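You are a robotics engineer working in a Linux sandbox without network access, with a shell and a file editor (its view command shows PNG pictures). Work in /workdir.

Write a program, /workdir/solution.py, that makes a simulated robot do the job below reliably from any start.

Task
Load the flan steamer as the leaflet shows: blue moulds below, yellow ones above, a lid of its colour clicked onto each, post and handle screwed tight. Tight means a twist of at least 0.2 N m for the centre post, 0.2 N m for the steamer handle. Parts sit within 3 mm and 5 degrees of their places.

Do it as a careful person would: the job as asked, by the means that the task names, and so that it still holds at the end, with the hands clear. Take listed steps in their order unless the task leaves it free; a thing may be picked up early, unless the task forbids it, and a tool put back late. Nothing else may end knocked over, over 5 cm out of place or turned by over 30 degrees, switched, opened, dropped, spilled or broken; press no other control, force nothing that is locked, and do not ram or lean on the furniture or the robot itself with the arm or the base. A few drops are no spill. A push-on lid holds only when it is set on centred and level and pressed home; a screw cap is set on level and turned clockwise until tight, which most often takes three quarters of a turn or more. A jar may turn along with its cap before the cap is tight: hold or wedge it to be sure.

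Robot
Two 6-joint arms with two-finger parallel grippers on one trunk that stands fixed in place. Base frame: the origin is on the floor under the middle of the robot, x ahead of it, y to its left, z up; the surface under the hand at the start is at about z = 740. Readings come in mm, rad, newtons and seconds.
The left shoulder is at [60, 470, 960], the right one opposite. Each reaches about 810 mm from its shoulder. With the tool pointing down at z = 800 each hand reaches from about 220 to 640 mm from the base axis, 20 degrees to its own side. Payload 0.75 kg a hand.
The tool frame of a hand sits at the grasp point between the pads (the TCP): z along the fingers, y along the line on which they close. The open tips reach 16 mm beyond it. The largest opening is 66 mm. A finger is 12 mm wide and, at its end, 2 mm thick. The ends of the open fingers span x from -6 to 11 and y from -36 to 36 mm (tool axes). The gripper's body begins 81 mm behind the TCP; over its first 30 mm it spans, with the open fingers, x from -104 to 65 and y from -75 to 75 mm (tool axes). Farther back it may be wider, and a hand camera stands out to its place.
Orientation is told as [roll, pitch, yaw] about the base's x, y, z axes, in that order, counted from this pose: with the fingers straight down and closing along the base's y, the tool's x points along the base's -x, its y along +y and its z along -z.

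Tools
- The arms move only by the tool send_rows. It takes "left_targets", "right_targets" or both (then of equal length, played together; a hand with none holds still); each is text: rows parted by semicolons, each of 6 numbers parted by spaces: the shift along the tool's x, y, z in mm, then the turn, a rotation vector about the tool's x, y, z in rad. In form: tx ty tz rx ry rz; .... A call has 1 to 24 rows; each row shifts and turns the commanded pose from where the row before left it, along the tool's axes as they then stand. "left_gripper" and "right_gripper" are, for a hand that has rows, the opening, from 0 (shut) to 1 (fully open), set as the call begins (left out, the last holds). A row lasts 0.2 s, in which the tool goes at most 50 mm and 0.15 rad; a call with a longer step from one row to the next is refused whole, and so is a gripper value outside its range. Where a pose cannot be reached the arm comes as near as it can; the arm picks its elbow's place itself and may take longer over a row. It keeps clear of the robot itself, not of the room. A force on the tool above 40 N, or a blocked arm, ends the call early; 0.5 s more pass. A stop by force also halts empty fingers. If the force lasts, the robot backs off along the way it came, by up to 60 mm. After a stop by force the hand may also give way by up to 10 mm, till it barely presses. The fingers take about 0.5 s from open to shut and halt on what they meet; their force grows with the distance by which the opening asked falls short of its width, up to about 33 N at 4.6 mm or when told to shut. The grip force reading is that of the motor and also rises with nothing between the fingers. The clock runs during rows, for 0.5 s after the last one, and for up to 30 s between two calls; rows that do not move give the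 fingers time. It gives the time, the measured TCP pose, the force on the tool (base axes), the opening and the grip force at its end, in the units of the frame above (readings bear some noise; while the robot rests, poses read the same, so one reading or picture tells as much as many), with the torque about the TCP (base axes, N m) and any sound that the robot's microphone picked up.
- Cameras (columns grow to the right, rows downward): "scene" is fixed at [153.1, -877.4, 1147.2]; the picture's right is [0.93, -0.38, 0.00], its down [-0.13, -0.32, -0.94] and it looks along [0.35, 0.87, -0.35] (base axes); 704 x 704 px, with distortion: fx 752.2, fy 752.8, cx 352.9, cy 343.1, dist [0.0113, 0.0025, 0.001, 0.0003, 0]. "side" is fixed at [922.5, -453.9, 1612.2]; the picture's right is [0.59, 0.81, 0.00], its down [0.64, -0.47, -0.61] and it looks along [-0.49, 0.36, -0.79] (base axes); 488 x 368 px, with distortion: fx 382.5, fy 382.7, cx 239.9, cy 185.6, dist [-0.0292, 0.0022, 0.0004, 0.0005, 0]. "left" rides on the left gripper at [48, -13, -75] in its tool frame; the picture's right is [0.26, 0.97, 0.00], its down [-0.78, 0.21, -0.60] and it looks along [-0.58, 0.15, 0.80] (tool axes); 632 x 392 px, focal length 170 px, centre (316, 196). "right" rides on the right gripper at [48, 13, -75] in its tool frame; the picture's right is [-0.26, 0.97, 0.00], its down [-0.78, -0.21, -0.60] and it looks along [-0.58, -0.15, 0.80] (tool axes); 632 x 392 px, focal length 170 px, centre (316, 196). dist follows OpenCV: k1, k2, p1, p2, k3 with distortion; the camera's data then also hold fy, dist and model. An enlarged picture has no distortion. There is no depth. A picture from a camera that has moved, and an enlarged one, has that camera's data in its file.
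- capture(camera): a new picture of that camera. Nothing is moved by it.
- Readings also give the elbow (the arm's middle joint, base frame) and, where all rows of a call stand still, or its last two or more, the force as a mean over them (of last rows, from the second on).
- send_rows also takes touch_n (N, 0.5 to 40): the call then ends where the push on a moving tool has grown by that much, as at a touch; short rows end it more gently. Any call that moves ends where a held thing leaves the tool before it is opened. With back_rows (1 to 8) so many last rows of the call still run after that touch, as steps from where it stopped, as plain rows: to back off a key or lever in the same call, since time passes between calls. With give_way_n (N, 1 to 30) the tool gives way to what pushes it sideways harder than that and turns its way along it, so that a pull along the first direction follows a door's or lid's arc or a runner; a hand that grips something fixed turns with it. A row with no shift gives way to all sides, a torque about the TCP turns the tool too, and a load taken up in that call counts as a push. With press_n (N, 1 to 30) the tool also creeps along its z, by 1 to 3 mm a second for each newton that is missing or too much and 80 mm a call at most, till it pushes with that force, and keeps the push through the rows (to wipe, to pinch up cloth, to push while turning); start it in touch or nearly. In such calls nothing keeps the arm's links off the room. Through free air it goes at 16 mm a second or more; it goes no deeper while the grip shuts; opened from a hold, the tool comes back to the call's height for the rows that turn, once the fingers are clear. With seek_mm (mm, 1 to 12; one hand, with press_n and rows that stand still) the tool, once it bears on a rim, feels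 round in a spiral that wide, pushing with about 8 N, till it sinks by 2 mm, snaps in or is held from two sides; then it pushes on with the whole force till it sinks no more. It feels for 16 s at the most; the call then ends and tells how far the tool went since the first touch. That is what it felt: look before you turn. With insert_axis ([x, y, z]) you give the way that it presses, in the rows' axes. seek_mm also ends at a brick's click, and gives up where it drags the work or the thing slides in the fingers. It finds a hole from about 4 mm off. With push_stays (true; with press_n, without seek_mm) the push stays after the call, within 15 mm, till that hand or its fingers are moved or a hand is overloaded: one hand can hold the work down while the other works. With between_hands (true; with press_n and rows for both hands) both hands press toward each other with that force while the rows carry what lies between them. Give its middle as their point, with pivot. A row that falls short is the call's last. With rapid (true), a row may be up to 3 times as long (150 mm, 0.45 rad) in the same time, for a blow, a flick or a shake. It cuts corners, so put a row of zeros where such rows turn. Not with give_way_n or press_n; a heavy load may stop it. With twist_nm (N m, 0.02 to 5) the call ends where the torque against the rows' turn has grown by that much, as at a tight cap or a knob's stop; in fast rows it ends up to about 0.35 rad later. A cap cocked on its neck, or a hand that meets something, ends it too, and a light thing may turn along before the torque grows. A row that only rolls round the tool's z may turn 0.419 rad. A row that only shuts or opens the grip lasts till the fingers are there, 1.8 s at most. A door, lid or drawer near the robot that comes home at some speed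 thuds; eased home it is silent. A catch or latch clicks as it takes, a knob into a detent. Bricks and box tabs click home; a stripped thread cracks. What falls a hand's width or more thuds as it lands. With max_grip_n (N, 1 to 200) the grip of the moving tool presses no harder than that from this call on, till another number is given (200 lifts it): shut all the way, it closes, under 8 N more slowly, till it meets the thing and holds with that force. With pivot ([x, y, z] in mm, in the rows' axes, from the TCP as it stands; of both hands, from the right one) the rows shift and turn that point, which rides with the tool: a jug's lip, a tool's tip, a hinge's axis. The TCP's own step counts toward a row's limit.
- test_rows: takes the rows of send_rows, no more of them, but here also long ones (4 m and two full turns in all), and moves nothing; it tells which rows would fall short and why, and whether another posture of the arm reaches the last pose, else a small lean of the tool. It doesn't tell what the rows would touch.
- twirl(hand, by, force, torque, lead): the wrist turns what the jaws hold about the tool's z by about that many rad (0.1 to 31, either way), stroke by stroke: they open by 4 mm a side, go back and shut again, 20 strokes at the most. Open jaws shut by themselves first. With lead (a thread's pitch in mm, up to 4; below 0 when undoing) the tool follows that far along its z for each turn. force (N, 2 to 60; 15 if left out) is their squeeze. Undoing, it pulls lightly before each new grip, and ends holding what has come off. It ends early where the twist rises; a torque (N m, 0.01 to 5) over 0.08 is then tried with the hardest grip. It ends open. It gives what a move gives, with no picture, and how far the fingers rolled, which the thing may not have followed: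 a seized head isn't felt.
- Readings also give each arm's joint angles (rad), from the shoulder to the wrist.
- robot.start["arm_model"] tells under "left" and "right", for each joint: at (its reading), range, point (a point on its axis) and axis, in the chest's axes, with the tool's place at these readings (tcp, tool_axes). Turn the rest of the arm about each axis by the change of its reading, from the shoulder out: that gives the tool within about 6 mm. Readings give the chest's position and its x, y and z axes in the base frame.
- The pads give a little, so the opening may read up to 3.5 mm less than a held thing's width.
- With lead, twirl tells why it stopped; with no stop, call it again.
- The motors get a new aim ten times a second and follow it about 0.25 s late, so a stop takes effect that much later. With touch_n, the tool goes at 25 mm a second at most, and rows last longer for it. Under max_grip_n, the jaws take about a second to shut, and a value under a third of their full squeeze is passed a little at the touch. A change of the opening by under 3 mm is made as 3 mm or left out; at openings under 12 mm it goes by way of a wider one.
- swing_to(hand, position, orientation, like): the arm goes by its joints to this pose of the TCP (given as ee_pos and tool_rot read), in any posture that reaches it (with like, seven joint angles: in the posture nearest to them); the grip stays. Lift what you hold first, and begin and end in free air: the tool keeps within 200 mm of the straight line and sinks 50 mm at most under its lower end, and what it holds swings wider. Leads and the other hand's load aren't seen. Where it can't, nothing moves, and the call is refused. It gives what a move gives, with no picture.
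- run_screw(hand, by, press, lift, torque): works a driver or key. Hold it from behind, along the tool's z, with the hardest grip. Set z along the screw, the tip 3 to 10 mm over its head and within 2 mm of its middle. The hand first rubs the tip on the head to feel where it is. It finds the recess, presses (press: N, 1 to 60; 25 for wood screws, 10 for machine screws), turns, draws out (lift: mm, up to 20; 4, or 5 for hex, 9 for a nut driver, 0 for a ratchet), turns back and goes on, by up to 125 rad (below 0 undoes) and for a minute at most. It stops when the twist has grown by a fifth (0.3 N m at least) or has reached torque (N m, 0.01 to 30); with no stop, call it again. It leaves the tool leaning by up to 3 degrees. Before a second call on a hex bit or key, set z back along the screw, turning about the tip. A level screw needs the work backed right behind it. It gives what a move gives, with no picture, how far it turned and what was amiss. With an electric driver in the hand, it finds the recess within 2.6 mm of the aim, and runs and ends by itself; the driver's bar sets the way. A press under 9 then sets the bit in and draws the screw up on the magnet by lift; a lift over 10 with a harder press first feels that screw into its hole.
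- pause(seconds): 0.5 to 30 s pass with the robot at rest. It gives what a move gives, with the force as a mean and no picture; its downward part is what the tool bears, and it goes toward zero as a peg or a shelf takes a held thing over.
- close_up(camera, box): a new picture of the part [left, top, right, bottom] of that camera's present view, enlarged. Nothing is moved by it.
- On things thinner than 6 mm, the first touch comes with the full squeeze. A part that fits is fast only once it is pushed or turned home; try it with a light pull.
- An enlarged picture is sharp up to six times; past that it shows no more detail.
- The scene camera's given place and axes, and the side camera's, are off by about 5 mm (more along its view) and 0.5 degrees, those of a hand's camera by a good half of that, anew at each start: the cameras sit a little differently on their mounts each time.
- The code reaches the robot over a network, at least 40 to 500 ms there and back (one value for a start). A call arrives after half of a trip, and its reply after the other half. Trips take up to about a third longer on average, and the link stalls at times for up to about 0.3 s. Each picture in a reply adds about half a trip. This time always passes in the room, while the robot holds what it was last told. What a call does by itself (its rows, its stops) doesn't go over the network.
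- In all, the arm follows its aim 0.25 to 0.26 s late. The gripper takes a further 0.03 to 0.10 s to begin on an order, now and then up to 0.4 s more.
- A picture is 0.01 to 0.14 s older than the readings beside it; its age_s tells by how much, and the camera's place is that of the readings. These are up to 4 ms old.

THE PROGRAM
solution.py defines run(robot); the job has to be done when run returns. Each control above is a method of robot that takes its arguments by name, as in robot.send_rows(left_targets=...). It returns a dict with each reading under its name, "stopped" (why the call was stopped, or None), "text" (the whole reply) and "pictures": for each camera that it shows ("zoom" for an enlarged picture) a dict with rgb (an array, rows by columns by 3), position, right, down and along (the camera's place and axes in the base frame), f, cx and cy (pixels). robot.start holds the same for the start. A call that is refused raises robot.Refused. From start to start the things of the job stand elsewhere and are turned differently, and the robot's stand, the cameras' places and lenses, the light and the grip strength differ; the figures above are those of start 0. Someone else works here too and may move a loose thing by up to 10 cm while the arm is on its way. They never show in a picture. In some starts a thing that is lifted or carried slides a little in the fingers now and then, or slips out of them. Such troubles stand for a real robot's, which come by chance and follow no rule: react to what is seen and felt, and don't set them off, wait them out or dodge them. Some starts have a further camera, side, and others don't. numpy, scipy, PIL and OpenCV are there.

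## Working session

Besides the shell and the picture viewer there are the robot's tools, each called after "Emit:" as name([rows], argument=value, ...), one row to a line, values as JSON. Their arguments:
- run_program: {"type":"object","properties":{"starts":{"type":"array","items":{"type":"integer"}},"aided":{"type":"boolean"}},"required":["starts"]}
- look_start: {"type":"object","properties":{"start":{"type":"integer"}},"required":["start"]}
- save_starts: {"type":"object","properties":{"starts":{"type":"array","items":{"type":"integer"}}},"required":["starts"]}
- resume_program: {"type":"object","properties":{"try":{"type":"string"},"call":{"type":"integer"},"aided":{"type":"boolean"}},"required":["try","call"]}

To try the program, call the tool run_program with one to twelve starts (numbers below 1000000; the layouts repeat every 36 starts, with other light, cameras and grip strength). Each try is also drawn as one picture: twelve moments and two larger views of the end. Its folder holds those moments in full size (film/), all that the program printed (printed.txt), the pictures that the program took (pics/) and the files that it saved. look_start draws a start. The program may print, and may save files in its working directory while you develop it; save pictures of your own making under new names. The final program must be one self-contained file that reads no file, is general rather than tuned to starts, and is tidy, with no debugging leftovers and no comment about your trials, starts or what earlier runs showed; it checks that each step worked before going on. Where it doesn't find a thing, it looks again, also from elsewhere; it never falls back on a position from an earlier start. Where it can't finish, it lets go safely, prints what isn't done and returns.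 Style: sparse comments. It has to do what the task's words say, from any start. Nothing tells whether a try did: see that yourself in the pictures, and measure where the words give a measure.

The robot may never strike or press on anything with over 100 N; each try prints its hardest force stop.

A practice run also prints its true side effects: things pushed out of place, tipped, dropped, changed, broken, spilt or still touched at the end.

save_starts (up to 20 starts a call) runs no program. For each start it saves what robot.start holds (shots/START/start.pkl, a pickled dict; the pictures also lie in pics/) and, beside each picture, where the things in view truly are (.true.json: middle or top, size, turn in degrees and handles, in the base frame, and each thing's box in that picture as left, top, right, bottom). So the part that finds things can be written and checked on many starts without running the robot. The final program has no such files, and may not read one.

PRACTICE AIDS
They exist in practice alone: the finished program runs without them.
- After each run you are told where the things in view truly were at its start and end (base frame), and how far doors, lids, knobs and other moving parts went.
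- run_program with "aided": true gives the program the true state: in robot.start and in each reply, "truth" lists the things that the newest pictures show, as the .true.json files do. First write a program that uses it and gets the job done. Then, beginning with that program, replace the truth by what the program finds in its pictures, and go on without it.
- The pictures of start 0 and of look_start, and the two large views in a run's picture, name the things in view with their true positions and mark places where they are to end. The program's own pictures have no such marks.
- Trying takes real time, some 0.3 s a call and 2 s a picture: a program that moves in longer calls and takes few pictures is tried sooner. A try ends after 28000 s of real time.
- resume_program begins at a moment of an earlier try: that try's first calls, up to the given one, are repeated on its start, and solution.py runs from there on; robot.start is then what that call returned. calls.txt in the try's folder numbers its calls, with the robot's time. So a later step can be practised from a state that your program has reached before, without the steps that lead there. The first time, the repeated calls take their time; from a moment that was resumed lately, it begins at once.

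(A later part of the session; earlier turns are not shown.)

View /workdir/runs/051_start206/film.png

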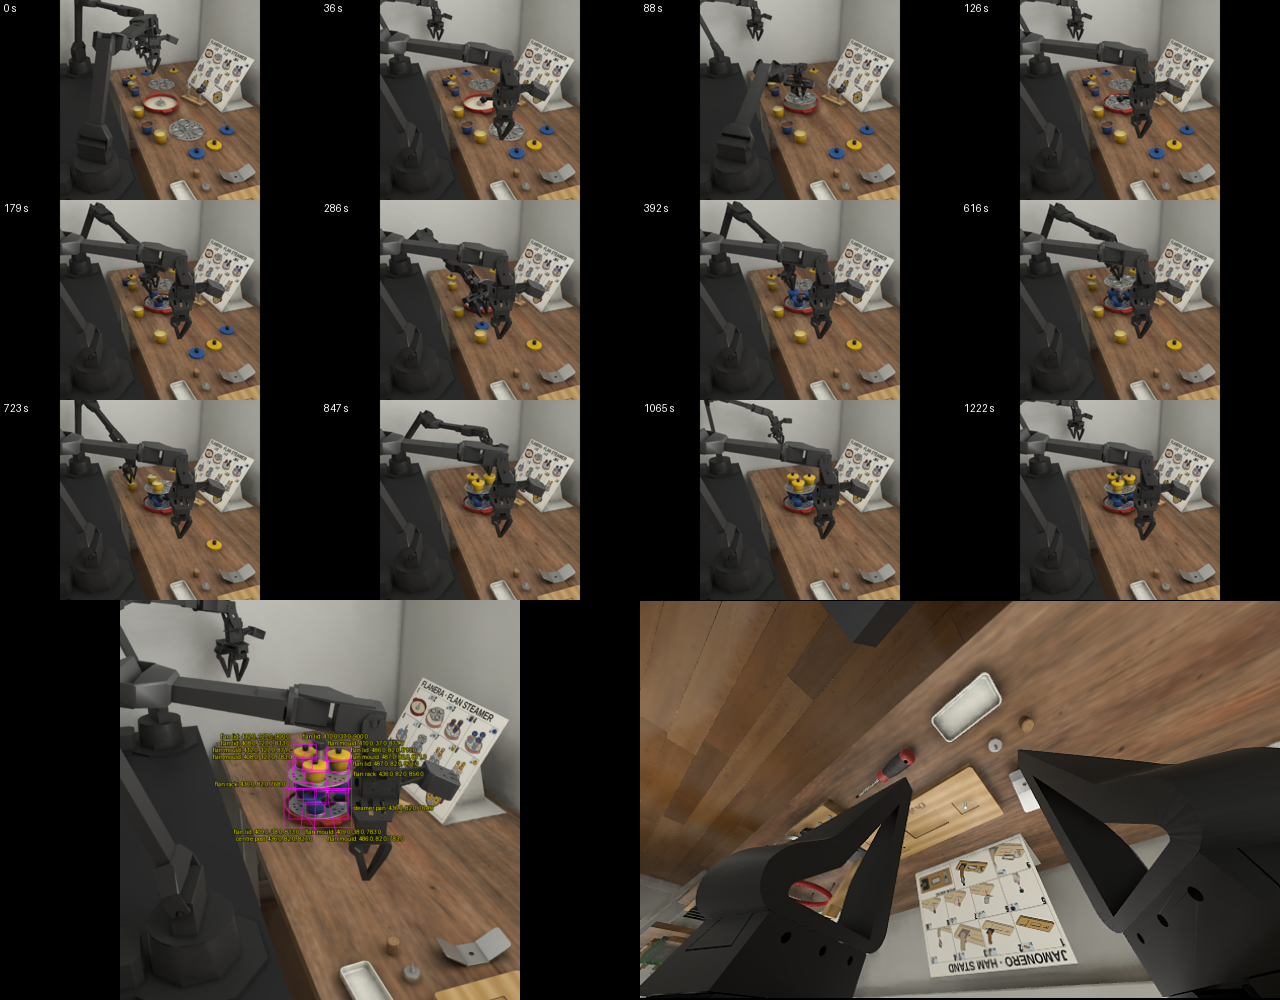

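```bash
cd /workdir/dev; cat build.py; python build.py final; wc /workdir/solution.py; python -m py_compile /workdir/solution.py && echo ok; diff bak047/solution.py /workdir/solution.py
```

```text
import sys,re
final='final' in sys.argv; extra=[a for a in sys.argv[1:] if a.endswith('.py')]
rd=lambda f:open('/workdir/dev/'+f).read()
s=rd('p1_vision.py')+rd('p2_arm.py')+rd('p3_task.py')+rd('p4_job.py')
if final: s=''.join(l for l in s.splitlines(True) if not l.rstrip().endswith('#D'))
else: s+='\n\n'+rd('dbg.py')+rd('hooks.py')+''.join('\n\n'+rd(e) for e in extra)
for a in sys.argv[1:]:
    if a.endswith('.pkl'):
        import base64,zlib; s+='\nSTATE = %r\n'%base64.b64encode(zlib.compress(open(a,'rb').read()))
compile(s,'solution.py','exec'); open('/workdir/solution.py','w').write(s); print(len(s.splitlines()),'lines')
1850 lines
 1850 12199 99048 /workdir/solution.py
ok
764c764
< HANDLE_KIND = Kind("handle", HANDLE, 1, 63, (0, 0, 6), 34, 54, 7, (0, 20, 55, 82, 108))
---
> HANDLE_KIND = Kind("handle", HANDLE, 1, 63, (0, 0, 6), 34, 54, 7, (0, 20, 55, 82, 108, 180))
1202c1202
<             rating = rate(other) - 0.15 * (lean > 125 * DEG)
---
>             rating = rate(other) - 0.15 * (lean > 125 * DEG and not screw)
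1232a1233
> HAUL_TILTS = np.r_[LYING_TILTS, np.array([45, 135, 35, 145, -45, -135, -35, -145]) * DEG]
1248a1250,1255
> def drawn_up(hand, height):
>     """The hand raised by this height, square to the line on which the fingers close."""
>     way = UP - hand[2, 1] * hand[:3, 1]
>     return frame(way * height / way[2]) @ hand
> 
> 
1263a1271,1275
>     def tipped(self, angle):
>         """The seat of a lying thing, with its foot raised by this angle."""
>         R = rot(rotvec(self.axes) * (1 + angle / LYING))
>         return Seat(self.kind, None, self.at + (self.axes - R)[:, 2] * self.kind.pinch, R)
> 
1287c1299
<     def fits(self, arm, hand, thing, pose, base, margin):
---
>     def fits(self, arm, hand, thing, pose, base, margin, gape=None):
1293c1305
<         fingers = apply(hand, hand_cloud(kind.gape)[len(HAND_BODY):])
---
>         fingers = apply(hand, hand_cloud(gape or kind.gape)[len(HAND_BODY):])
1362,1363c1374
<     def take_hold(self, arm, thing, grasp, look):
<         kind = thing.kind
---
>     def take_hold(self, arm, thing, grasp, look, gape=None):
1365c1376
<         self.travel(arm, raised(thing.level() @ grasp, clear + 30), kind.gape)
---
>         self.travel(arm, drawn_up(thing.level() @ grasp, clear + 30), gape or thing.kind.gape)
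1370c1381
<             arm.move(raised(thing.pose @ grasp, clear), pace=20)
---
>             arm.move(drawn_up(thing.pose @ grasp, clear), pace=20)
1372c1383
<             if apart(apply(arm.hand, TIP), apply(thing.pose @ grasp, TIP)) < 2.5:
---
>             if apart(apply(arm.hand, TIP), apply(drawn_up(thing.pose @ grasp, clear), TIP)) < 2.5:
1384,1385c1395,1396
<     def pick(self, arm, thing, grasp, learn=True):
<         self.take_hold(arm, thing, grasp, lambda search: self.sight(arm, thing, search, learn))
---
>     def pick(self, arm, thing, grasp, learn=True, gape=None):
>         self.take_hold(arm, thing, grasp, lambda search: self.sight(arm, thing, search, learn), gape)
1458a1470
>                 thing.pose = raised(thing.pose, max(TABLE - thing.cloud()[:, 2].min(), 0))
1487a1500,1520
>     def haul(self, thing):
>         """Lays a fallen thing in the open, held at the very tips of a hand that may lean sideways; tells if it did."""
>         kind, gape = thing.kind, min(thing.kind.width + 11, FULL_WIDTH)
>         grasps = [grasp_of(kind, tilt, turn) for tilt in HAUL_TILTS for turn in TURNS]
>         grasps = sorted((g for g in grasps if (thing.pose @ g)[2, 2] < -0.5), key=lambda g: (thing.pose @ g)[2, 2])
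>         inverted = lean_of(thing.pose) > 150 * DEG  # it is tipped over part of the way and falls the rest
>         seats = [seat.tipped(30 * DEG * inverted) for seat in self.spare_seats(thing, True)]
>         for (depth, margin), grasp, arm in product(((11, 12), (11, 6), (13, 6), (15, 6)), grasps, self.arms):
>             grasp = grasp @ frame((0, 0, kind.pad[2] - depth))
>             hand = thing.pose @ grasp
>             if self.fits(arm, hand, thing, thing.pose, None, margin, gape) and arm.reaches(drawn_up(hand, 60), 7):
>                 seat = next((s for s in seats if self.posture(arm, thing, s.pose(), grasp)[1] is not None), None)
>                 if seat:
>                     self.tune(arm)
>                     self.pick(arm, thing, grasp, gape=gape)
>                     self.set_aside(arm, True, seat)
>                     if inverted and thing in self.things:
>                         self.forget(thing)
>                     return True
>         return False
> 
1490,1491c1523,1526
<         if handle.floor and not self.handy(handle, handle.level()):
<             any(self.relay(handle, most) for most in COSTS)
---
>         lying = lean_of(handle.level()) > 45 * DEG
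>         if not self.handy(handle, handle.level()):
>             if not any(self.relay(handle, most, lying) for most in COSTS) and lying:
>                 self.haul(handle)
1515a1551,1552
>             if lean > 45 * DEG and LYING in kind.leans and self.haul(thing):
>                 return
```

```bash
mkdir -p /workdir/dev/bak052 && cp /workdir/dev/p*_*.py /workdir/solution.py /workdir/dev/bak052/
```

```text
(no output)
```

Emit:
run_program(starts=[300,303,306,309,313,316,319,322,326,329,332,335])

```text
start 300: the program ran to its end; ended at 765 s after 621 calls; force stops 0; side effects: none; picture: runs/052_start300/film.png
truly, at the start (base frame, mm): steamer pan middle [440.0, 80.0, 764.0], turned -90.0 degrees; flan rack middle [580.0, 307.0, 750.0], turned 92.0 degrees; flan mould middle [339.0, 330.0, 762.0], turned 2.0 degrees; flan mould middle [325.0, -166.0, 762.0], turned -118.0 degrees; flan mould middle [433.0, 274.0, 762.0], turned 124.0 degrees; flan rack middle [647.0, -140.0, 750.0], turned 1.0 degrees; flan mould middle [454.0, -132.0, 762.0], turned 151.0 degrees; flan mould middle [347.0, 421.0, 762.0], turned 103.0 degrees; flan mould middle [330.0, -285.0, 762.0], turned -99.0 degrees; flan lid middle [437.0, -293.0, 752.0], turned 136.0 degrees; flan lid middle [455.0, 475.0, 752.0], turned -167.0 degrees; flan lid middle [614.0, -283.0, 752.0], turned -67.0 degrees; centre post middle [614.0, 115.0, 803.0], turned -86.0 degrees; flan lid middle [475.0, 573.0, 752.0], turned 116.0 degrees; flan lid middle [518.0, -418.0, 752.0], turned 57.0 degrees; flan lid middle [625.0, 501.0, 752.0], turned 67.0 degrees
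truly, at the end (base frame, mm): steamer pan middle [439.0, 81.0, 764.0], turned -90.0 degrees; flan rack middle [440.0, 81.0, 856.0], turned 29.0 degrees; flan mould middle [490.0, 81.0, 783.0], turned -9.0 degrees; flan mould middle [414.0, 34.0, 783.0], turned -109.0 degrees; flan mould middle [412.0, 125.0, 783.0], turned 108.0 degrees; flan rack middle [440.0, 81.0, 768.0], turned 31.0 degrees; flan mould middle [415.0, 124.0, 871.0], turned 143.0 degrees; flan mould middle [489.0, 80.0, 871.0], turned 66.0 degrees; flan mould middle [413.0, 36.0, 871.0], turned -52.0 degrees; flan lid middle [490.0, 81.0, 813.0], turned -176.0 degrees; flan lid middle [412.0, 125.0, 813.0], turned 147.0 degrees; flan lid middle [414.0, 34.0, 813.0], turned -29.0 degrees; centre post middle [439.0, 81.0, 827.0], turned -122.0 degrees; flan lid middle [415.0, 124.0, 900.0], turned 49.0 degrees; flan lid middle [413.0, 36.0, 900.0], turned 92.0 degrees; flan lid middle [489.0, 80.0, 900.0], turned 18.0 degrees
While setting a blue mould in its place: the blue mould is not where it was.
While setting a blue mould in its place: the blue mould slipped out of the fingers.
The steamer is loaded.

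start 303: the program ran to its end; ended at 795 s after 646 calls; force stops 0; side effects: none; picture: runs/052_start303/film.png
truly, at the start (base frame, mm): steamer pan middle [440.0, 80.0, 764.0], turned -90.0 degrees; flan rack middle [489.0, 362.0, 750.0], turned -79.0 degrees; flan mould middle [295.0, 217.0, 762.0], turned -92.0 degrees; flan mould middle [317.0, -203.0, 762.0], turned 60.0 degrees; flan mould middle [324.0, 406.0, 762.0], turned -23.0 degrees; flan rack middle [501.0, -157.0, 750.0], turned -3.0 degrees; flan mould middle [296.0, -45.0, 762.0], turned -82.0 degrees; flan mould middle [321.0, 300.0, 762.0], turned -3.0 degrees; flan mould middle [307.0, -304.0, 762.0], turned 4.0 degrees; flan lid middle [671.0, -232.0, 752.0], turned -161.0 degrees; flan lid middle [698.0, 359.0, 752.0], turned 174.0 degrees; flan lid middle [646.0, -335.0, 752.0], turned 119.0 degrees; centre post middle [607.0, 91.0, 803.0], turned -103.0 degrees; flan lid middle [409.0, 530.0, 752.0], turned 32.0 degrees; flan lid middle [487.0, -400.0, 752.0], turned 100.0 degrees; flan lid middle [665.0, 526.0, 752.0], turned -89.0 degrees
truly, at the end (base frame, mm): steamer pan middle [440.0, 79.0, 764.0], turned -90.0 degrees; flan rack middle [439.0, 79.0, 856.0], turned -91.0 degrees; flan mould middle [415.0, 122.0, 783.0], turned -101.0 degrees; flan mould middle [414.0, 34.0, 783.0], turned 82.0 degrees; flan mould middle [491.0, 78.0, 783.0], turned -50.0 degrees; flan rack middle [441.0, 79.0, 768.0], turned 31.0 degrees; flan mould middle [416.0, 124.0, 871.0], turned -76.0 degrees; flan mould middle [490.0, 79.0, 871.0], turned -7.0 degrees; flan mould middle [412.0, 33.0, 871.0], turned 61.0 degrees; flan lid middle [415.0, 122.0, 813.0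], turned -122.0 degrees; flan lid middle [491.0, 78.0, 813.0], turned 142.0 degrees; flan lid middle [414.0, 34.0, 813.0], turned 165.0 degrees; centre post middle [440.0, 79.0, 827.0], turned -140.0 degrees; flan lid middle [490.0, 79.0, 900.0], turned -17.0 degrees; flan lid middle [412.0, 33.0, 900.0], turned 130.0 degrees; flan lid middle [416.0, 124.0, 900.0], turned -156.0 degrees
While setting a rack in its place: the rack slipped out of the fingers.
While setting a blue mould in its place: the blue mould is not where it was.
The steamer is loaded.

start 306: the program ran to its end; ended at 1127 s after 725 calls; force stops 0; side effects: none; picture: runs/052_start306/film.png
truly, at the start (base frame, mm): steamer pan middle [440.0, 80.0, 764.0], turned -90.0 degrees; flan rack middle [467.0, 293.0, 750.0], turned 89.0 degrees; flan mould middle [288.0, 236.0, 762.0], turned -94.0 degrees; flan mould middle [661.0, -226.0, 762.0], turned -15.0 degrees; flan mould middle [297.0, 434.0, 762.0], turned 172.0 degrees; flan rack middle [486.0, -168.0, 750.0], turned 5.0 degrees; flan mould middle [351.0, -91.0, 762.0], turned -87.0 degrees; flan mould middle [323.0, 316.0, 762.0], turned -85.0 degrees; flan mould middle [330.0, -320.0, 762.0], turned 26.0 degrees; flan lid middle [308.0, -413.0, 752.0], turned 74.0 degrees; flan lid middle [493.0, 489.0, 752.0], turned 12.0 degrees; flan lid middle [521.0, -390.0, 752.0], turned 164.0 degrees; centre post middle [591.0, 139.0, 803.0], turned -94.0 degrees; flan lid middle [367.0, 555.0, 752.0], turned -171.0 degrees; flan lid middle [332.0, -202.0, 752.0], turned -95.0 degrees; flan lid middle [704.0, 366.0, 752.0], turned 81.0 degrees
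truly, at the end (base frame, mm): steamer pan middle [438.0, 82.0, 764.0], turned -91.0 degrees; flan rack middle [438.0, 82.0, 856.0], turned 31.0 degrees; flan mould middle [490.0, 84.0, 783.0], turned -86.0 degrees; flan mould middle [412.0, 36.0, 783.0], turned 7.0 degrees; flan mould middle [413.0, 126.0, 783.0], turned 127.0 degrees; flan rack middle [439.0, 82.0, 768.0], turned 31.0 degrees; flan mould middle [488.0, 83.0, 871.0], turned -66.0 degrees; flan mould middle [412.0, 126.0, 871.0], turned -115.0 degrees; flan mould middle [412.0, 35.0, 871.0], turned 29.0 degrees; flan lid middle [490.0, 84.0, 813.0], turned 151.0 degrees; flan lid middle [413.0, 126.0, 813.0], turned -52.0 degrees; flan lid middle [412.0, 36.0, 813.0], turned -158.0 degrees; centre post middle [438.0, 82.0, 827.0], turned -139.0 degrees; flan lid middle [412.0, 126.0, 900.0], turned 128.0 degrees; flan lid middle [412.0, 35.0, 900.0], turned -89.0 degrees; flan lid middle [488.0, 83.0, 900.0], turned 51.0 degrees
While setting a blue mould in its place: a yellow mould has been moved.
While setting a rack in its place: the rack is not where it was.
While setting a yellow mould in its place: the yellow mould is not where it was.
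The steamer is loaded.

start 309: the program ran to its end; ended at 864 s after 613 calls; force stops 0; side effects: none; picture: runs/052_start309/film.png
truly, at the start (base frame, mm): steamer pan middle [440.0, 80.0, 764.0], turned -90.0 degrees; flan rack middle [513.0, 317.0, 750.0], turned -96.0 degrees; flan mould middle [369.0, 293.0, 762.0], turned -83.0 degrees; flan mould middle [666.0, -312.0, 762.0], turned -153.0 degrees; flan mould middle [501.0, 557.0, 762.0], turned 94.0 degrees; flan rack middle [502.0, -150.0, 750.0], turned -8.0 degrees; flan mould middle [332.0, -100.0, 762.0], turned -111.0 degrees; flan mould middle [443.0, 470.0, 762.0], turned -175.0 degrees; flan mould middle [329.0, -254.0, 762.0], turned -60.0 degrees; flan lid middle [330.0, -395.0, 752.0], turned 168.0 degrees; flan lid middle [716.0, 348.0, 752.0], turned -178.0 degrees; flan lid middle [581.0, -374.0, 752.0], turned 90.0 degrees; centre post middle [611.0, 89.0, 803.0], turned -97.0 degrees; flan lid middle [331.0, 467.0, 752.0], turned -165.0 degrees; flan lid middle [445.0, -304.0, 752.0], turned -108.0 degrees; flan lid middle [624.0, 485.0, 752.0], turned -59.0 degrees
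truly, at the end (base frame, mm): steamer pan middle [439.0, 81.0, 764.0], turned -90.0 degrees; flan rack middle [438.0, 80.0, 856.0], turned -91.0 degrees; flan mould middle [490.0, 83.0, 783.0], turned -94.0 degrees; flan mould middle [415.0, 35.0, 783.0], turned -112.0 degrees; flan mould middle [410.0, 123.0, 783.0], turned 34.0 degrees; flan rack middle [439.0, 81.0, 768.0], turned 33.0 degrees; flan mould middle [414.0, 127.0, 871.0], turned -100.0 degrees; flan mould middle [489.0, 80.0, 871.0], turned 138.0 degrees; flan mould middle [412.0, 35.0, 871.0], turned -45.0 degrees; flan lid middle [490.0, 83.0, 813.0], turned -118.0 degrees; flan lid middle [410.0, 123.0, 813.0], turned 145.0 degrees; flan lid middle [415.0, 35.0, 813.0], turned 132.0 degrees; centre post middle [439.0, 81.0, 827.0], turned -135.0 degrees; flan lid middle [414.0, 127.0, 900.0], turned 146.0 degrees; flan lid middle [412.0, 35.0, 900.0], turned -92.0 degrees; flan lid middle [489.0, 80.0, 901.0], turned -108.0 degrees
While setting a rack in its place: the rack slipped out of the fingers.
The steamer is loaded.

start 313: the program ran to its end; ended at 1138 s after 711 calls; force stops 0; side effects: none; picture: runs/052_start313/film.png
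truly, at the start (base frame, mm): steamer pan middle [440.0, 30.0, 764.0], turned -90.0 degrees; flan rack middle [514.0, 305.0, 750.0], turned -91.0 degrees; flan mould middle [287.0, 143.0, 762.0], turned -90.0 degrees; flan mould middle [464.0, -363.0, 762.0], turned 81.0 degrees; flan mould middle [347.0, 379.0, 762.0], turned -29.0 degrees; flan rack middle [475.0, -216.0, 750.0], turned 90.0 degrees; flan mould middle [317.0, -147.0, 762.0], turned 100.0 degrees; flan mould middle [290.0, 240.0, 762.0], turned -100.0 degrees; flan mould middle [548.0, -356.0, 762.0], turned 9.0 degrees; flan lid middle [372.0, -389.0, 752.0], turned 154.0 degrees; flan lid middle [676.0, 305.0, 752.0], turned -6.0 degrees; flan lid middle [674.0, -268.0, 752.0], turned -178.0 degrees; centre post middle [588.0, 143.0, 803.0], turned -67.0 degrees; flan lid middle [404.0, 504.0, 752.0], turned 143.0 degrees; flan lid middle [588.0, -442.0, 752.0], turned -87.0 degrees; flan lid middle [554.0, 488.0, 752.0], turned -32.0 degrees
truly, at the end (base frame, mm): steamer pan middle [439.0, 31.0, 764.0], turned -90.0 degrees; flan rack middle [439.0, 30.0, 856.0], turned -89.0 degrees; flan mould middle [416.0, 76.0, 783.0], turned -97.0 degrees; flan mould middle [413.0, -14.0, 783.0], turned 113.0 degrees; flan mould middle [490.0, 31.0, 783.0], turned -35.0 degrees; flan rack middle [439.0, 31.0, 768.0], turned 149.0 degrees; flan mould middle [414.0, 75.0, 871.0], turned 119.0 degrees; flan mould middle [490.0, 32.0, 871.0], turned -98.0 degrees; flan mould middle [413.0, -15.0, 871.0], turned 46.0 degrees; flan lid middle [416.0, 76.0, 813.0], turned 153.0 degrees; flan lid middle [490.0, 31.0, 813.0], turned -44.0 degrees; flan lid middle [413.0, -14.0, 813.0], turned -151.0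 degrees; centre post middle [439.0, 31.0, 827.0], turned -115.0 degrees; flan lid middle [490.0, 32.0, 901.0], turned 125.0 degrees; flan lid middle [413.0, -15.0, 900.0], turned -42.0 degrees; flan lid middle [414.0, 75.0, 900.0], turned -89.0 degrees
While setting a rack in its place: the rack is not where it was.
The steamer is loaded.

start 316: the program ran to its end; ended at 1021 s after 657 calls; force stops 0; side effects: none; picture: runs/052_start316/film.png
truly, at the start (base frame, mm): steamer pan middle [440.0, 130.0, 764.0], turned -90.0 degrees; flan rack middle [594.0, 365.0, 750.0], turned 1.0 degrees; flan mould middle [350.0, 291.0, 762.0], turned -112.0 degrees; flan mould middle [349.0, -105.0, 762.0], turned -78.0 degrees; flan mould middle [497.0, 533.0, 762.0], turned -68.0 degrees; flan rack middle [569.0, -89.0, 750.0], turned 0.0 degrees; flan mould middle [307.0, -15.0, 762.0], turned -95.0 degrees; flan mould middle [461.0, 297.0, 762.0], turned 83.0 degrees; flan mould middle [305.0, -271.0, 762.0], turned 108.0 degrees; flan lid middle [603.0, -365.0, 752.0], turned -124.0 degrees; flan lid middle [498.0, 658.0, 752.0], turned 13.0 degrees; flan lid middle [716.0, -153.0, 752.0], turned -9.0 degrees; centre post middle [616.0, 127.0, 803.0], turned -106.0 degrees; flan lid middle [409.0, 431.0, 752.0], turned 89.0 degrees; flan lid middle [454.0, -236.0, 752.0], turned -114.0 degrees; flan lid middle [657.0, 575.0, 752.0], turned -13.0 degrees
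truly, at the end (base frame, mm): steamer pan middle [439.0, 131.0, 764.0], turned -91.0 degrees; flan rack middle [440.0, 131.0, 856.0], turned 31.0 degrees; flan mould middle [414.0, 175.0, 783.0], turned -131.0 degrees; flan mould middle [416.0, 85.0, 783.0], turned -64.0 degrees; flan mould middle [490.0, 131.0, 783.0], turned -115.0 degrees; flan rack middle [440.0, 131.0, 768.0], turned 31.0 degrees; flan mould middle [414.0, 176.0, 871.0], turned -81.0 degrees; flan mould middle [490.0, 131.0, 871.0], turned 76.0 degrees; flan mould middle [413.0, 85.0, 871.0], turned 90.0 degrees; flan lid middle [416.0, 85.0, 813.0], turned -89.0 degrees; flan lid middle [490.0, 131.0, 813.0], turned -39.0 degrees; flan lid middle [414.0, 175.0, 813.0], turned 15.0 degrees; centre post middle [439.0, 131.0, 827.0], turned -146.0 degrees; flan lid middle [414.0, 176.0, 901.0], turned 49.0 degrees; flan lid middle [413.0, 85.0, 900.0], turned -117.0 degrees; flan lid middle [490.0, 131.0, 900.0], turned -60.0 degrees
The steamer is loaded.

start 319: the program ran to its end; ended at 1096 s after 762 calls; force stops 0; side effects: none; picture: runs/052_start319/film.png
truly, at the start (base frame, mm): steamer pan middle [490.0, 130.0, 764.0], turned -90.0 degrees; flan rack middle [611.0, 351.0, 750.0], turned -175.0 degrees; flan mould middle [349.0, 205.0, 762.0], turned -71.0 degrees; flan mould middle [387.0, -103.0, 762.0], turned -73.0 degrees; flan mould middle [418.0, 325.0, 762.0], turned 111.0 degrees; flan rack middle [571.0, -118.0, 750.0], turned 5.0 degrees; flan mould middle [391.0, -20.0, 762.0], turned -90.0 degrees; flan mould middle [529.0, 620.0, 762.0], turned -167.0 degrees; flan mould middle [340.0, -206.0, 762.0], turned -82.0 degrees; flan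 lid middle [356.0, -322.0, 752.0], turned -130.0 degrees; flan lid middle [418.0, 475.0, 752.0], turned 51.0 degrees; flan lid middle [746.0, -271.0, 752.0], turned -13.0 degrees; centre post middle [682.0, 139.0, 803.0], turned -92.0 degrees; flan lid middle [714.0, 545.0, 752.0], turned 122.0 degrees; flan lid middle [594.0, -304.0, 752.0], turned -96.0 degrees; flan lid middle [517.0, 521.0, 752.0], turned 179.0 degrees
truly, at the end (base frame, mm): steamer pan middle [487.0, 131.0, 764.0], turned -91.0 degrees; flan rack middle [487.0, 131.0, 768.0], turned 151.0 degrees; flan mould middle [538.0, 133.0, 783.0], turned -62.0 degrees; flan mould middle [462.0, 84.0, 783.0], turned -59.0 degrees; flan mould middle [461.0, 176.0, 783.0], turned 90.0 degrees; flan rack middle [488.0, 130.0, 856.0], turned 30.0 degrees; flan mould middle [463.0, 175.0, 871.0], turned -96.0 degrees; flan mould middle [460.0, 85.0, 871.0], turned 126.0 degrees; flan mould middle [538.0, 131.0, 871.0], turned -40.0 degrees; flan lid middle [538.0, 133.0, 813.0], turned -63.0 degrees; flan lid middle [461.0, 176.0, 813.0], turned 10.0 degrees; flan lid middle [462.0, 84.0, 813.0], turned 24.0 degrees; centre post middle [487.0, 131.0, 827.0], turned -168.0 degrees; flan lid middle [538.0, 131.0, 900.0], turned 73.0 degrees; flan lid middle [460.0, 85.0, 901.0], turned -38.0 degrees; flan lid middle [463.0, 175.0, 900.0], turned 122.0 degrees
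While setting a rack in its place: the rack is not where it was.
While setting a post in its place: the post doesn't go into its place.
While setting a post in its place: the post is not where it was.
While setting a post in its place: the left hand can't reach [465. 354. 755.].
The steamer is loaded.

start 322: the program ran to its end; ended at 1016 s after 686 calls; force stops 0; side effects: none; picture: runs/052_start322/film.png
truly, at the start (base frame, mm): steamer pan middle [490.0, 130.0, 764.0], turned -90.0 degrees; flan rack middle [560.0, 410.0, 750.0], turned 0.0 degrees; flan mould middle [386.0, 286.0, 762.0], turned -82.0 degrees; flan mould middle [363.0, -162.0, 762.0], turned 92.0 degrees; flan mould middle [413.0, 495.0, 762.0], turned -108.0 degrees; flan rack middle [546.0, -110.0, 750.0], turned -15.0 degrees; flan mould middle [354.0, -54.0, 762.0], turned -12.0 degrees; flan mould middle [375.0, 388.0, 762.0], turned -99.0 degrees; flan mould middle [729.0, -158.0, 762.0], turned 140.0 degrees; flan lid middle [395.0, -302.0, 752.0], turned -33.0 degrees; flan lid middle [504.0, 607.0, 752.0], turned -121.0 degrees; flan lid middle [637.0, -371.0, 752.0], turned -177.0 degrees; centre post middle [648.0, 168.0, 803.0], turned -76.0 degrees; flan lid middle [400.0, 622.0, 752.0], turned -71.0 degrees; flan lid middle [502.0, -305.0, 752.0], turned -152.0 degrees; flan lid middle [628.0, 557.0, 752.0], turned -168.0 degrees
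truly, at the end (base frame, mm): steamer pan middle [488.0, 131.0, 764.0], turned -90.0 degrees; flan rack middle [488.0, 129.0, 768.0], turned -90.0 degrees; flan mould middle [462.0, 85.0, 783.0], turned -95.0 degrees; flan mould middle [540.0, 129.0, 783.0], turned 126.0 degrees; flan mould middle [463.0, 174.0, 783.0], turned -160.0 degrees; flan rack middle [489.0, 131.0, 856.0], turned 31.0 degrees; flan mould middle [463.0, 175.0, 871.0], turned -1.0 degrees; flan mould middle [539.0, 130.0, 871.0], turned -126.0 degrees; flan mould middle [463.0, 86.0, 871.0], turned 169.0 degrees; flan lid middle [540.0, 129.0, 813.0], turned 32.0 degrees; flan lid middle [463.0, 174.0, 813.0], turned 173.0 degrees; flan lid middle [462.0, 85.0, 813.0], turned -128.0 degrees; centre post middle [488.0, 131.0, 827.0], turned -116.0 degrees; flan lid middle [539.0, 130.0, 901.0], turned -141.0 degrees; flan lid middle [463.0, 175.0, 900.0], turned -115.0 degrees; flan lid middle [463.0, 86.0, 900.0], turned 134.0 degrees
While setting a rack in its place: the rack is not where it was.
The steamer is loaded.

start 326: the program ran to its end; ended at 847 s after 643 calls; force stops 0; side effects: none; picture: runs/052_start326/film.png
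truly, at the start (base frame, mm): steamer pan middle [440.0, 80.0, 764.0], turned -90.0 degrees; flan rack middle [533.0, 325.0, 750.0], turned -74.0 degrees; flan mould middle [312.0, 240.0, 762.0], turned -87.0 degrees; flan mould middle [347.0, -200.0, 762.0], turned -56.0 degrees; flan mould middle [332.0, 604.0, 762.0], turned 165.0 degrees; flan rack middle [540.0, -144.0, 750.0], turned -5.0 degrees; flan mould middle [324.0, -104.0, 762.0], turned -117.0 degrees; flan mould middle [362.0, 359.0, 762.0], turned -67.0 degrees; flan mould middle [399.0, -289.0, 762.0], turned 97.0 degrees; flan lid middle [302.0, -398.0, 752.0], turned 108.0 degrees; flan lid middle [448.0, 557.0, 752.0], turned 78.0 degrees; flan lid middle [747.0, -294.0, 752.0], turned -40.0 degrees; centre post middle [594.0, 104.0, 803.0], turned -81.0 degrees; flan lid middle [302.0, 482.0, 752.0], turned -95.0 degrees; flan lid middle [500.0, -344.0, 752.0], turned -121.0 degrees; flan lid middle [572.0, 547.0, 752.0], turned -150.0 degrees
truly, at the end (base frame, mm): steamer pan middle [439.0, 81.0, 764.0], turned -90.0 degrees; flan rack middle [438.0, 80.0, 856.0], turned -91.0 degrees; flan mould middle [489.0, 80.0, 783.0], turned -90.0 degrees; flan mould middle [413.0, 35.0, 783.0], turned -39.0 degrees; flan mould middle [414.0, 125.0, 783.0], turned 84.0 degrees; flan rack middle [440.0, 81.0, 768.0], turned 30.0 degrees; flan mould middle [413.0, 128.0, 871.0], turned -98.0 degrees; flan mould middle [489.0, 80.0, 871.0], turned -90.0 degrees; flan mould middle [410.0, 36.0, 871.0], turned 124.0 degrees; flan lid middle [414.0, 125.0, 813.0], turned 176.0 degrees; flan lid middle [489.0, 80.0, 813.0], turned 22.0 degrees; flan lid middle [413.0, 35.0, 813.0], turned 5.0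 degrees; centre post middle [439.0, 81.0, 827.0], turned -118.0 degrees; flan lid middle [489.0, 80.0, 900.0], turned -99.0 degrees; flan lid middle [410.0, 36.0, 900.0], turned -83.0 degrees; flan lid middle [413.0, 128.0, 900.0], turned 158.0 degrees
The steamer is loaded.

start 329: the program ran to its end; ended at 738 s after 620 calls; force stops 0; side effects: none; picture: runs/052_start329/film.png
truly, at the start (base frame, mm): steamer pan middle [440.0, 80.0, 764.0], turned -90.0 degrees; flan rack middle [566.0, 322.0, 750.0], turned -71.0 degrees; flan mould middle [302.0, 187.0, 762.0], turned -75.0 degrees; flan mould middle [394.0, -144.0, 762.0], turned 177.0 degrees; flan mould middle [687.0, 504.0, 762.0], turned -59.0 degrees; flan rack middle [553.0, -179.0, 750.0], turned -62.0 degrees; flan mould middle [295.0, -62.0, 762.0], turned -79.0 degrees; flan mould middle [358.0, 294.0, 762.0], turned -77.0 degrees; flan mould middle [299.0, -205.0, 762.0], turned -76.0 degrees; flan lid middle [357.0, -398.0, 752.0], turned -82.0 degrees; flan lid middle [499.0, 594.0, 752.0], turned -3.0 degrees; flan lid middle [714.0, -370.0, 752.0], turned -141.0 degrees; centre post middle [597.0, 98.0, 803.0], turned -93.0 degrees; flan lid middle [384.0, 483.0, 752.0], turned -119.0 degrees; flan lid middle [496.0, -388.0, 752.0], turned -56.0 degrees; flan lid middle [326.0, 613.0, 752.0], turned -171.0 degrees
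truly, at the end (base frame, mm): steamer pan middle [438.0, 82.0, 764.0], turned -91.0 degrees; flan rack middle [438.0, 81.0, 856.0], turned -91.0 degrees; flan mould middle [488.0, 82.0, 783.0], turned -67.0 degrees; flan mould middle [412.0, 36.0, 783.0], turned -170.0 degrees; flan mould middle [413.0, 125.0, 783.0], turned -109.0 degrees; flan rack middle [438.0, 81.0, 768.0], turned -90.0 degrees; flan mould middle [413.0, 125.0, 871.0], turned -60.0 degrees; flan mould middle [488.0, 81.0, 871.0], turned -83.0 degrees; flan mould middle [410.0, 36.0, 871.0], turned -74.0 degrees; flan lid middle [413.0, 125.0, 813.0], turned -17.0 degrees; flan lid middle [488.0, 82.0, 813.0], turned -64.0 degrees; flan lid middle [412.0, 36.0, 813.0], turned -88.0 degrees; centre post middle [438.0, 82.0, 827.0], turned -129.0 degrees; flan lid middle [413.0, 125.0, 900.0], turned -164.0 degrees; flan lid middle [410.0, 36.0, 900.0], turned -16.0 degrees; flan lid middle [488.0, 81.0, 901.0], turned 133.0 degrees
The steamer is loaded.

start 332: the program ran to its end; ended at 858 s after 658 calls; force stops 0; side effects: none; picture: runs/052_start332/film.png
truly, at the start (base frame, mm): steamer pan middle [440.0, 80.0, 764.0], turned -90.0 degrees; flan rack middle [558.0, 359.0, 750.0], turned 10.0 degrees; flan mould middle [287.0, 250.0, 762.0], turned -90.0 degrees; flan mould middle [314.0, -187.0, 762.0], turned -166.0 degrees; flan mould middle [346.0, 398.0, 762.0], turned -118.0 degrees; flan rack middle [478.0, -170.0, 750.0], turned -5.0 degrees; flan mould middle [294.0, -65.0, 762.0], turned -89.0 degrees; flan mould middle [378.0, 255.0, 762.0], turned -115.0 degrees; flan mould middle [550.0, -404.0, 762.0], turned 17.0 degrees; flan lid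 middle [370.0, -322.0, 752.0], turned -96.0 degrees; flan lid middle [467.0, 525.0, 752.0], turned -171.0 degrees; flan lid middle [619.0, -315.0, 752.0], turned 81.0 degrees; centre post middle [585.0, 106.0, 803.0], turned -88.0 degrees; flan lid middle [334.0, 545.0, 752.0], turned 146.0 degrees; flan lid middle [457.0, -341.0, 752.0], turned -85.0 degrees; flan lid middle [691.0, 507.0, 752.0], turned 177.0 degrees
truly, at the end (base frame, mm): steamer pan middle [436.0, 80.0, 764.0], turned -92.0 degrees; flan rack middle [438.0, 80.0, 856.0], turned 28.0 degrees; flan mould middle [414.0, 125.0, 783.0], turned -99.0 degrees; flan mould middle [410.0, 35.0, 783.0], turned -164.0 degrees; flan mould middle [488.0, 78.0, 783.0], turned -153.0 degrees; flan rack middle [437.0, 80.0, 768.0], turned 28.0 degrees; flan mould middle [413.0, 124.0, 871.0], turned -77.0 degrees; flan mould middle [487.0, 79.0, 871.0], turned -121.0 degrees; flan mould middle [409.0, 34.0, 871.0], turned 62.0 degrees; flan lid middle [488.0, 78.0, 813.0], turned -43.0 degrees; flan lid middle [414.0, 125.0, 813.0], turned 128.0 degrees; flan lid middle [410.0, 35.0, 813.0], turned 121.0 degrees; centre post middle [436.0, 80.0, 827.0], turned -126.0 degrees; flan lid middle [413.0, 124.0, 900.0], turned 79.0 degrees; flan lid middle [409.0, 34.0, 900.0], turned -52.0 degrees; flan lid middle [487.0, 79.0, 900.0], turned 134.0 degrees
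The steamer is loaded.

start 335: the program ran to its end; ended at 732 s after 612 calls; force stops 0; side effects: none; picture: runs/052_start335/film.png
truly, at the start (base frame, mm): steamer pan middle [440.0, 80.0, 764.0], turned -90.0 degrees; flan rack middle [552.0, 390.0, 750.0], turned -3.0 degrees; flan mould middle [429.0, 242.0, 762.0], turned -72.0 degrees; flan mould middle [338.0, -190.0, 762.0], turned -6.0 degrees; flan mould middle [594.0, 164.0, 762.0], turned 18.0 degrees; flan rack middle [513.0, -186.0, 750.0], turned -3.0 degrees; flan mould middle [334.0, -86.0, 762.0], turned -59.0 degrees; flan mould middle [322.0, 279.0, 762.0], turned -98.0 degrees; flan mould middle [317.0, -419.0, 762.0], turned 70.0 degrees; flan lid middle [463.0, -390.0, 752.0], turned -127.0 degrees; flan lid middle [428.0, 580.0, 752.0], turned -40.0 degrees; flan lid middle [590.0, -346.0, 752.0], turned -17.0 degrees; centre post middle [602.0, 78.0, 803.0], turned -92.0 degrees; flan lid middle [371.0, 464.0, 752.0], turned -170.0 degrees; flan lid middle [338.0, -313.0, 752.0], turned -78.0 degrees; flan lid middle [644.0, 539.0, 752.0], turned 145.0 degrees
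truly, at the end (base frame, mm): steamer pan middle [436.0, 80.0, 764.0], turned -91.0 degrees; flan rack middle [436.0, 80.0, 856.0], turned -92.0 degrees; flan mould middle [486.0, 79.0, 783.0], turned -87.0 degrees; flan mould middle [409.0, 37.0, 783.0], turned 2.0 degrees; flan mould middle [410.0, 124.0, 783.0], turned 2.0 degrees; flan rack middle [437.0, 81.0, 768.0], turned 29.0 degrees; flan mould middle [413.0, 126.0, 871.0], turned -36.0 degrees; flan mould middle [487.0, 78.0, 871.0], turned -104.0 degrees; flan mould middle [408.0, 36.0, 871.0], turned 151.0 degrees; flan lid middle [410.0, 124.0, 813.0], turned -65.0 degrees; flan lid middle [486.0, 79.0, 813.0], turned -105.0 degrees; flan lid middle [409.0, 37.0, 813.0], turned 21.0 degrees; centre post middle [436.0, 80.0, 827.0], turned -129.0 degrees; flan lid middle [487.0, 78.0, 901.0], turned 143.0 degrees; flan lid middle [408.0, 36.0, 901.0], turned -18.0 degrees; flan lid middle [413.0, 126.0, 900.0], turned 98.0 degrees
The steamer is loaded.
```

```bash
cd /workdir; cat dev/endm.py; python dev/endm.py 052 300 303 306 309 313 316 319 322 326 329 332 335; ls runs/052_start300; ls -t /tmp/*.png dev/*.png 2>/dev/null | head -3
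```

```text
import sys,glob
from PIL import Image,ImageDraw
run=sys.argv[1]; S=sys.argv[2:]; out=Image.new('RGB',(4*320,((len(S)+3)//4)*330))
for i,s in enumerate(S):
    f=sorted(glob.glob(f'../runs/{run}_start{s}/film/*.png'))[-1]; im=Image.open(f).convert('RGB'); w,h=im.size
    im=im.crop((int(w*.3),int(h*.27),int(w*.7),int(h*.68))).resize((320,330),Image.LANCZOS); ImageDraw.Draw(im).text((4,4),s,fill=(255,0,0)); out.paste(im,(i%4*320,i//4*330))
out.save('m.png')
calls.txt
film
film.png
pics
printed.txt
solution.py
dev/m.png
dev/m_end038.png
dev/m2.pngTraceback (most recent call last):
  File "/workdir/dev/endm.py", line 5, in <module>
    f=sorted(glob.glob(f'../runs/{run}_start{s}/film/*.png'))[-1]; im=Image.open(f).convert('RGB'); w,h=im.size
      ~~~~~~~~~~~~~~~~~~~~~~~~~~~~~~~~~~~~~~~~~~~~~~~~~~~~~~~^^^^
IndexError: list index out of range
```

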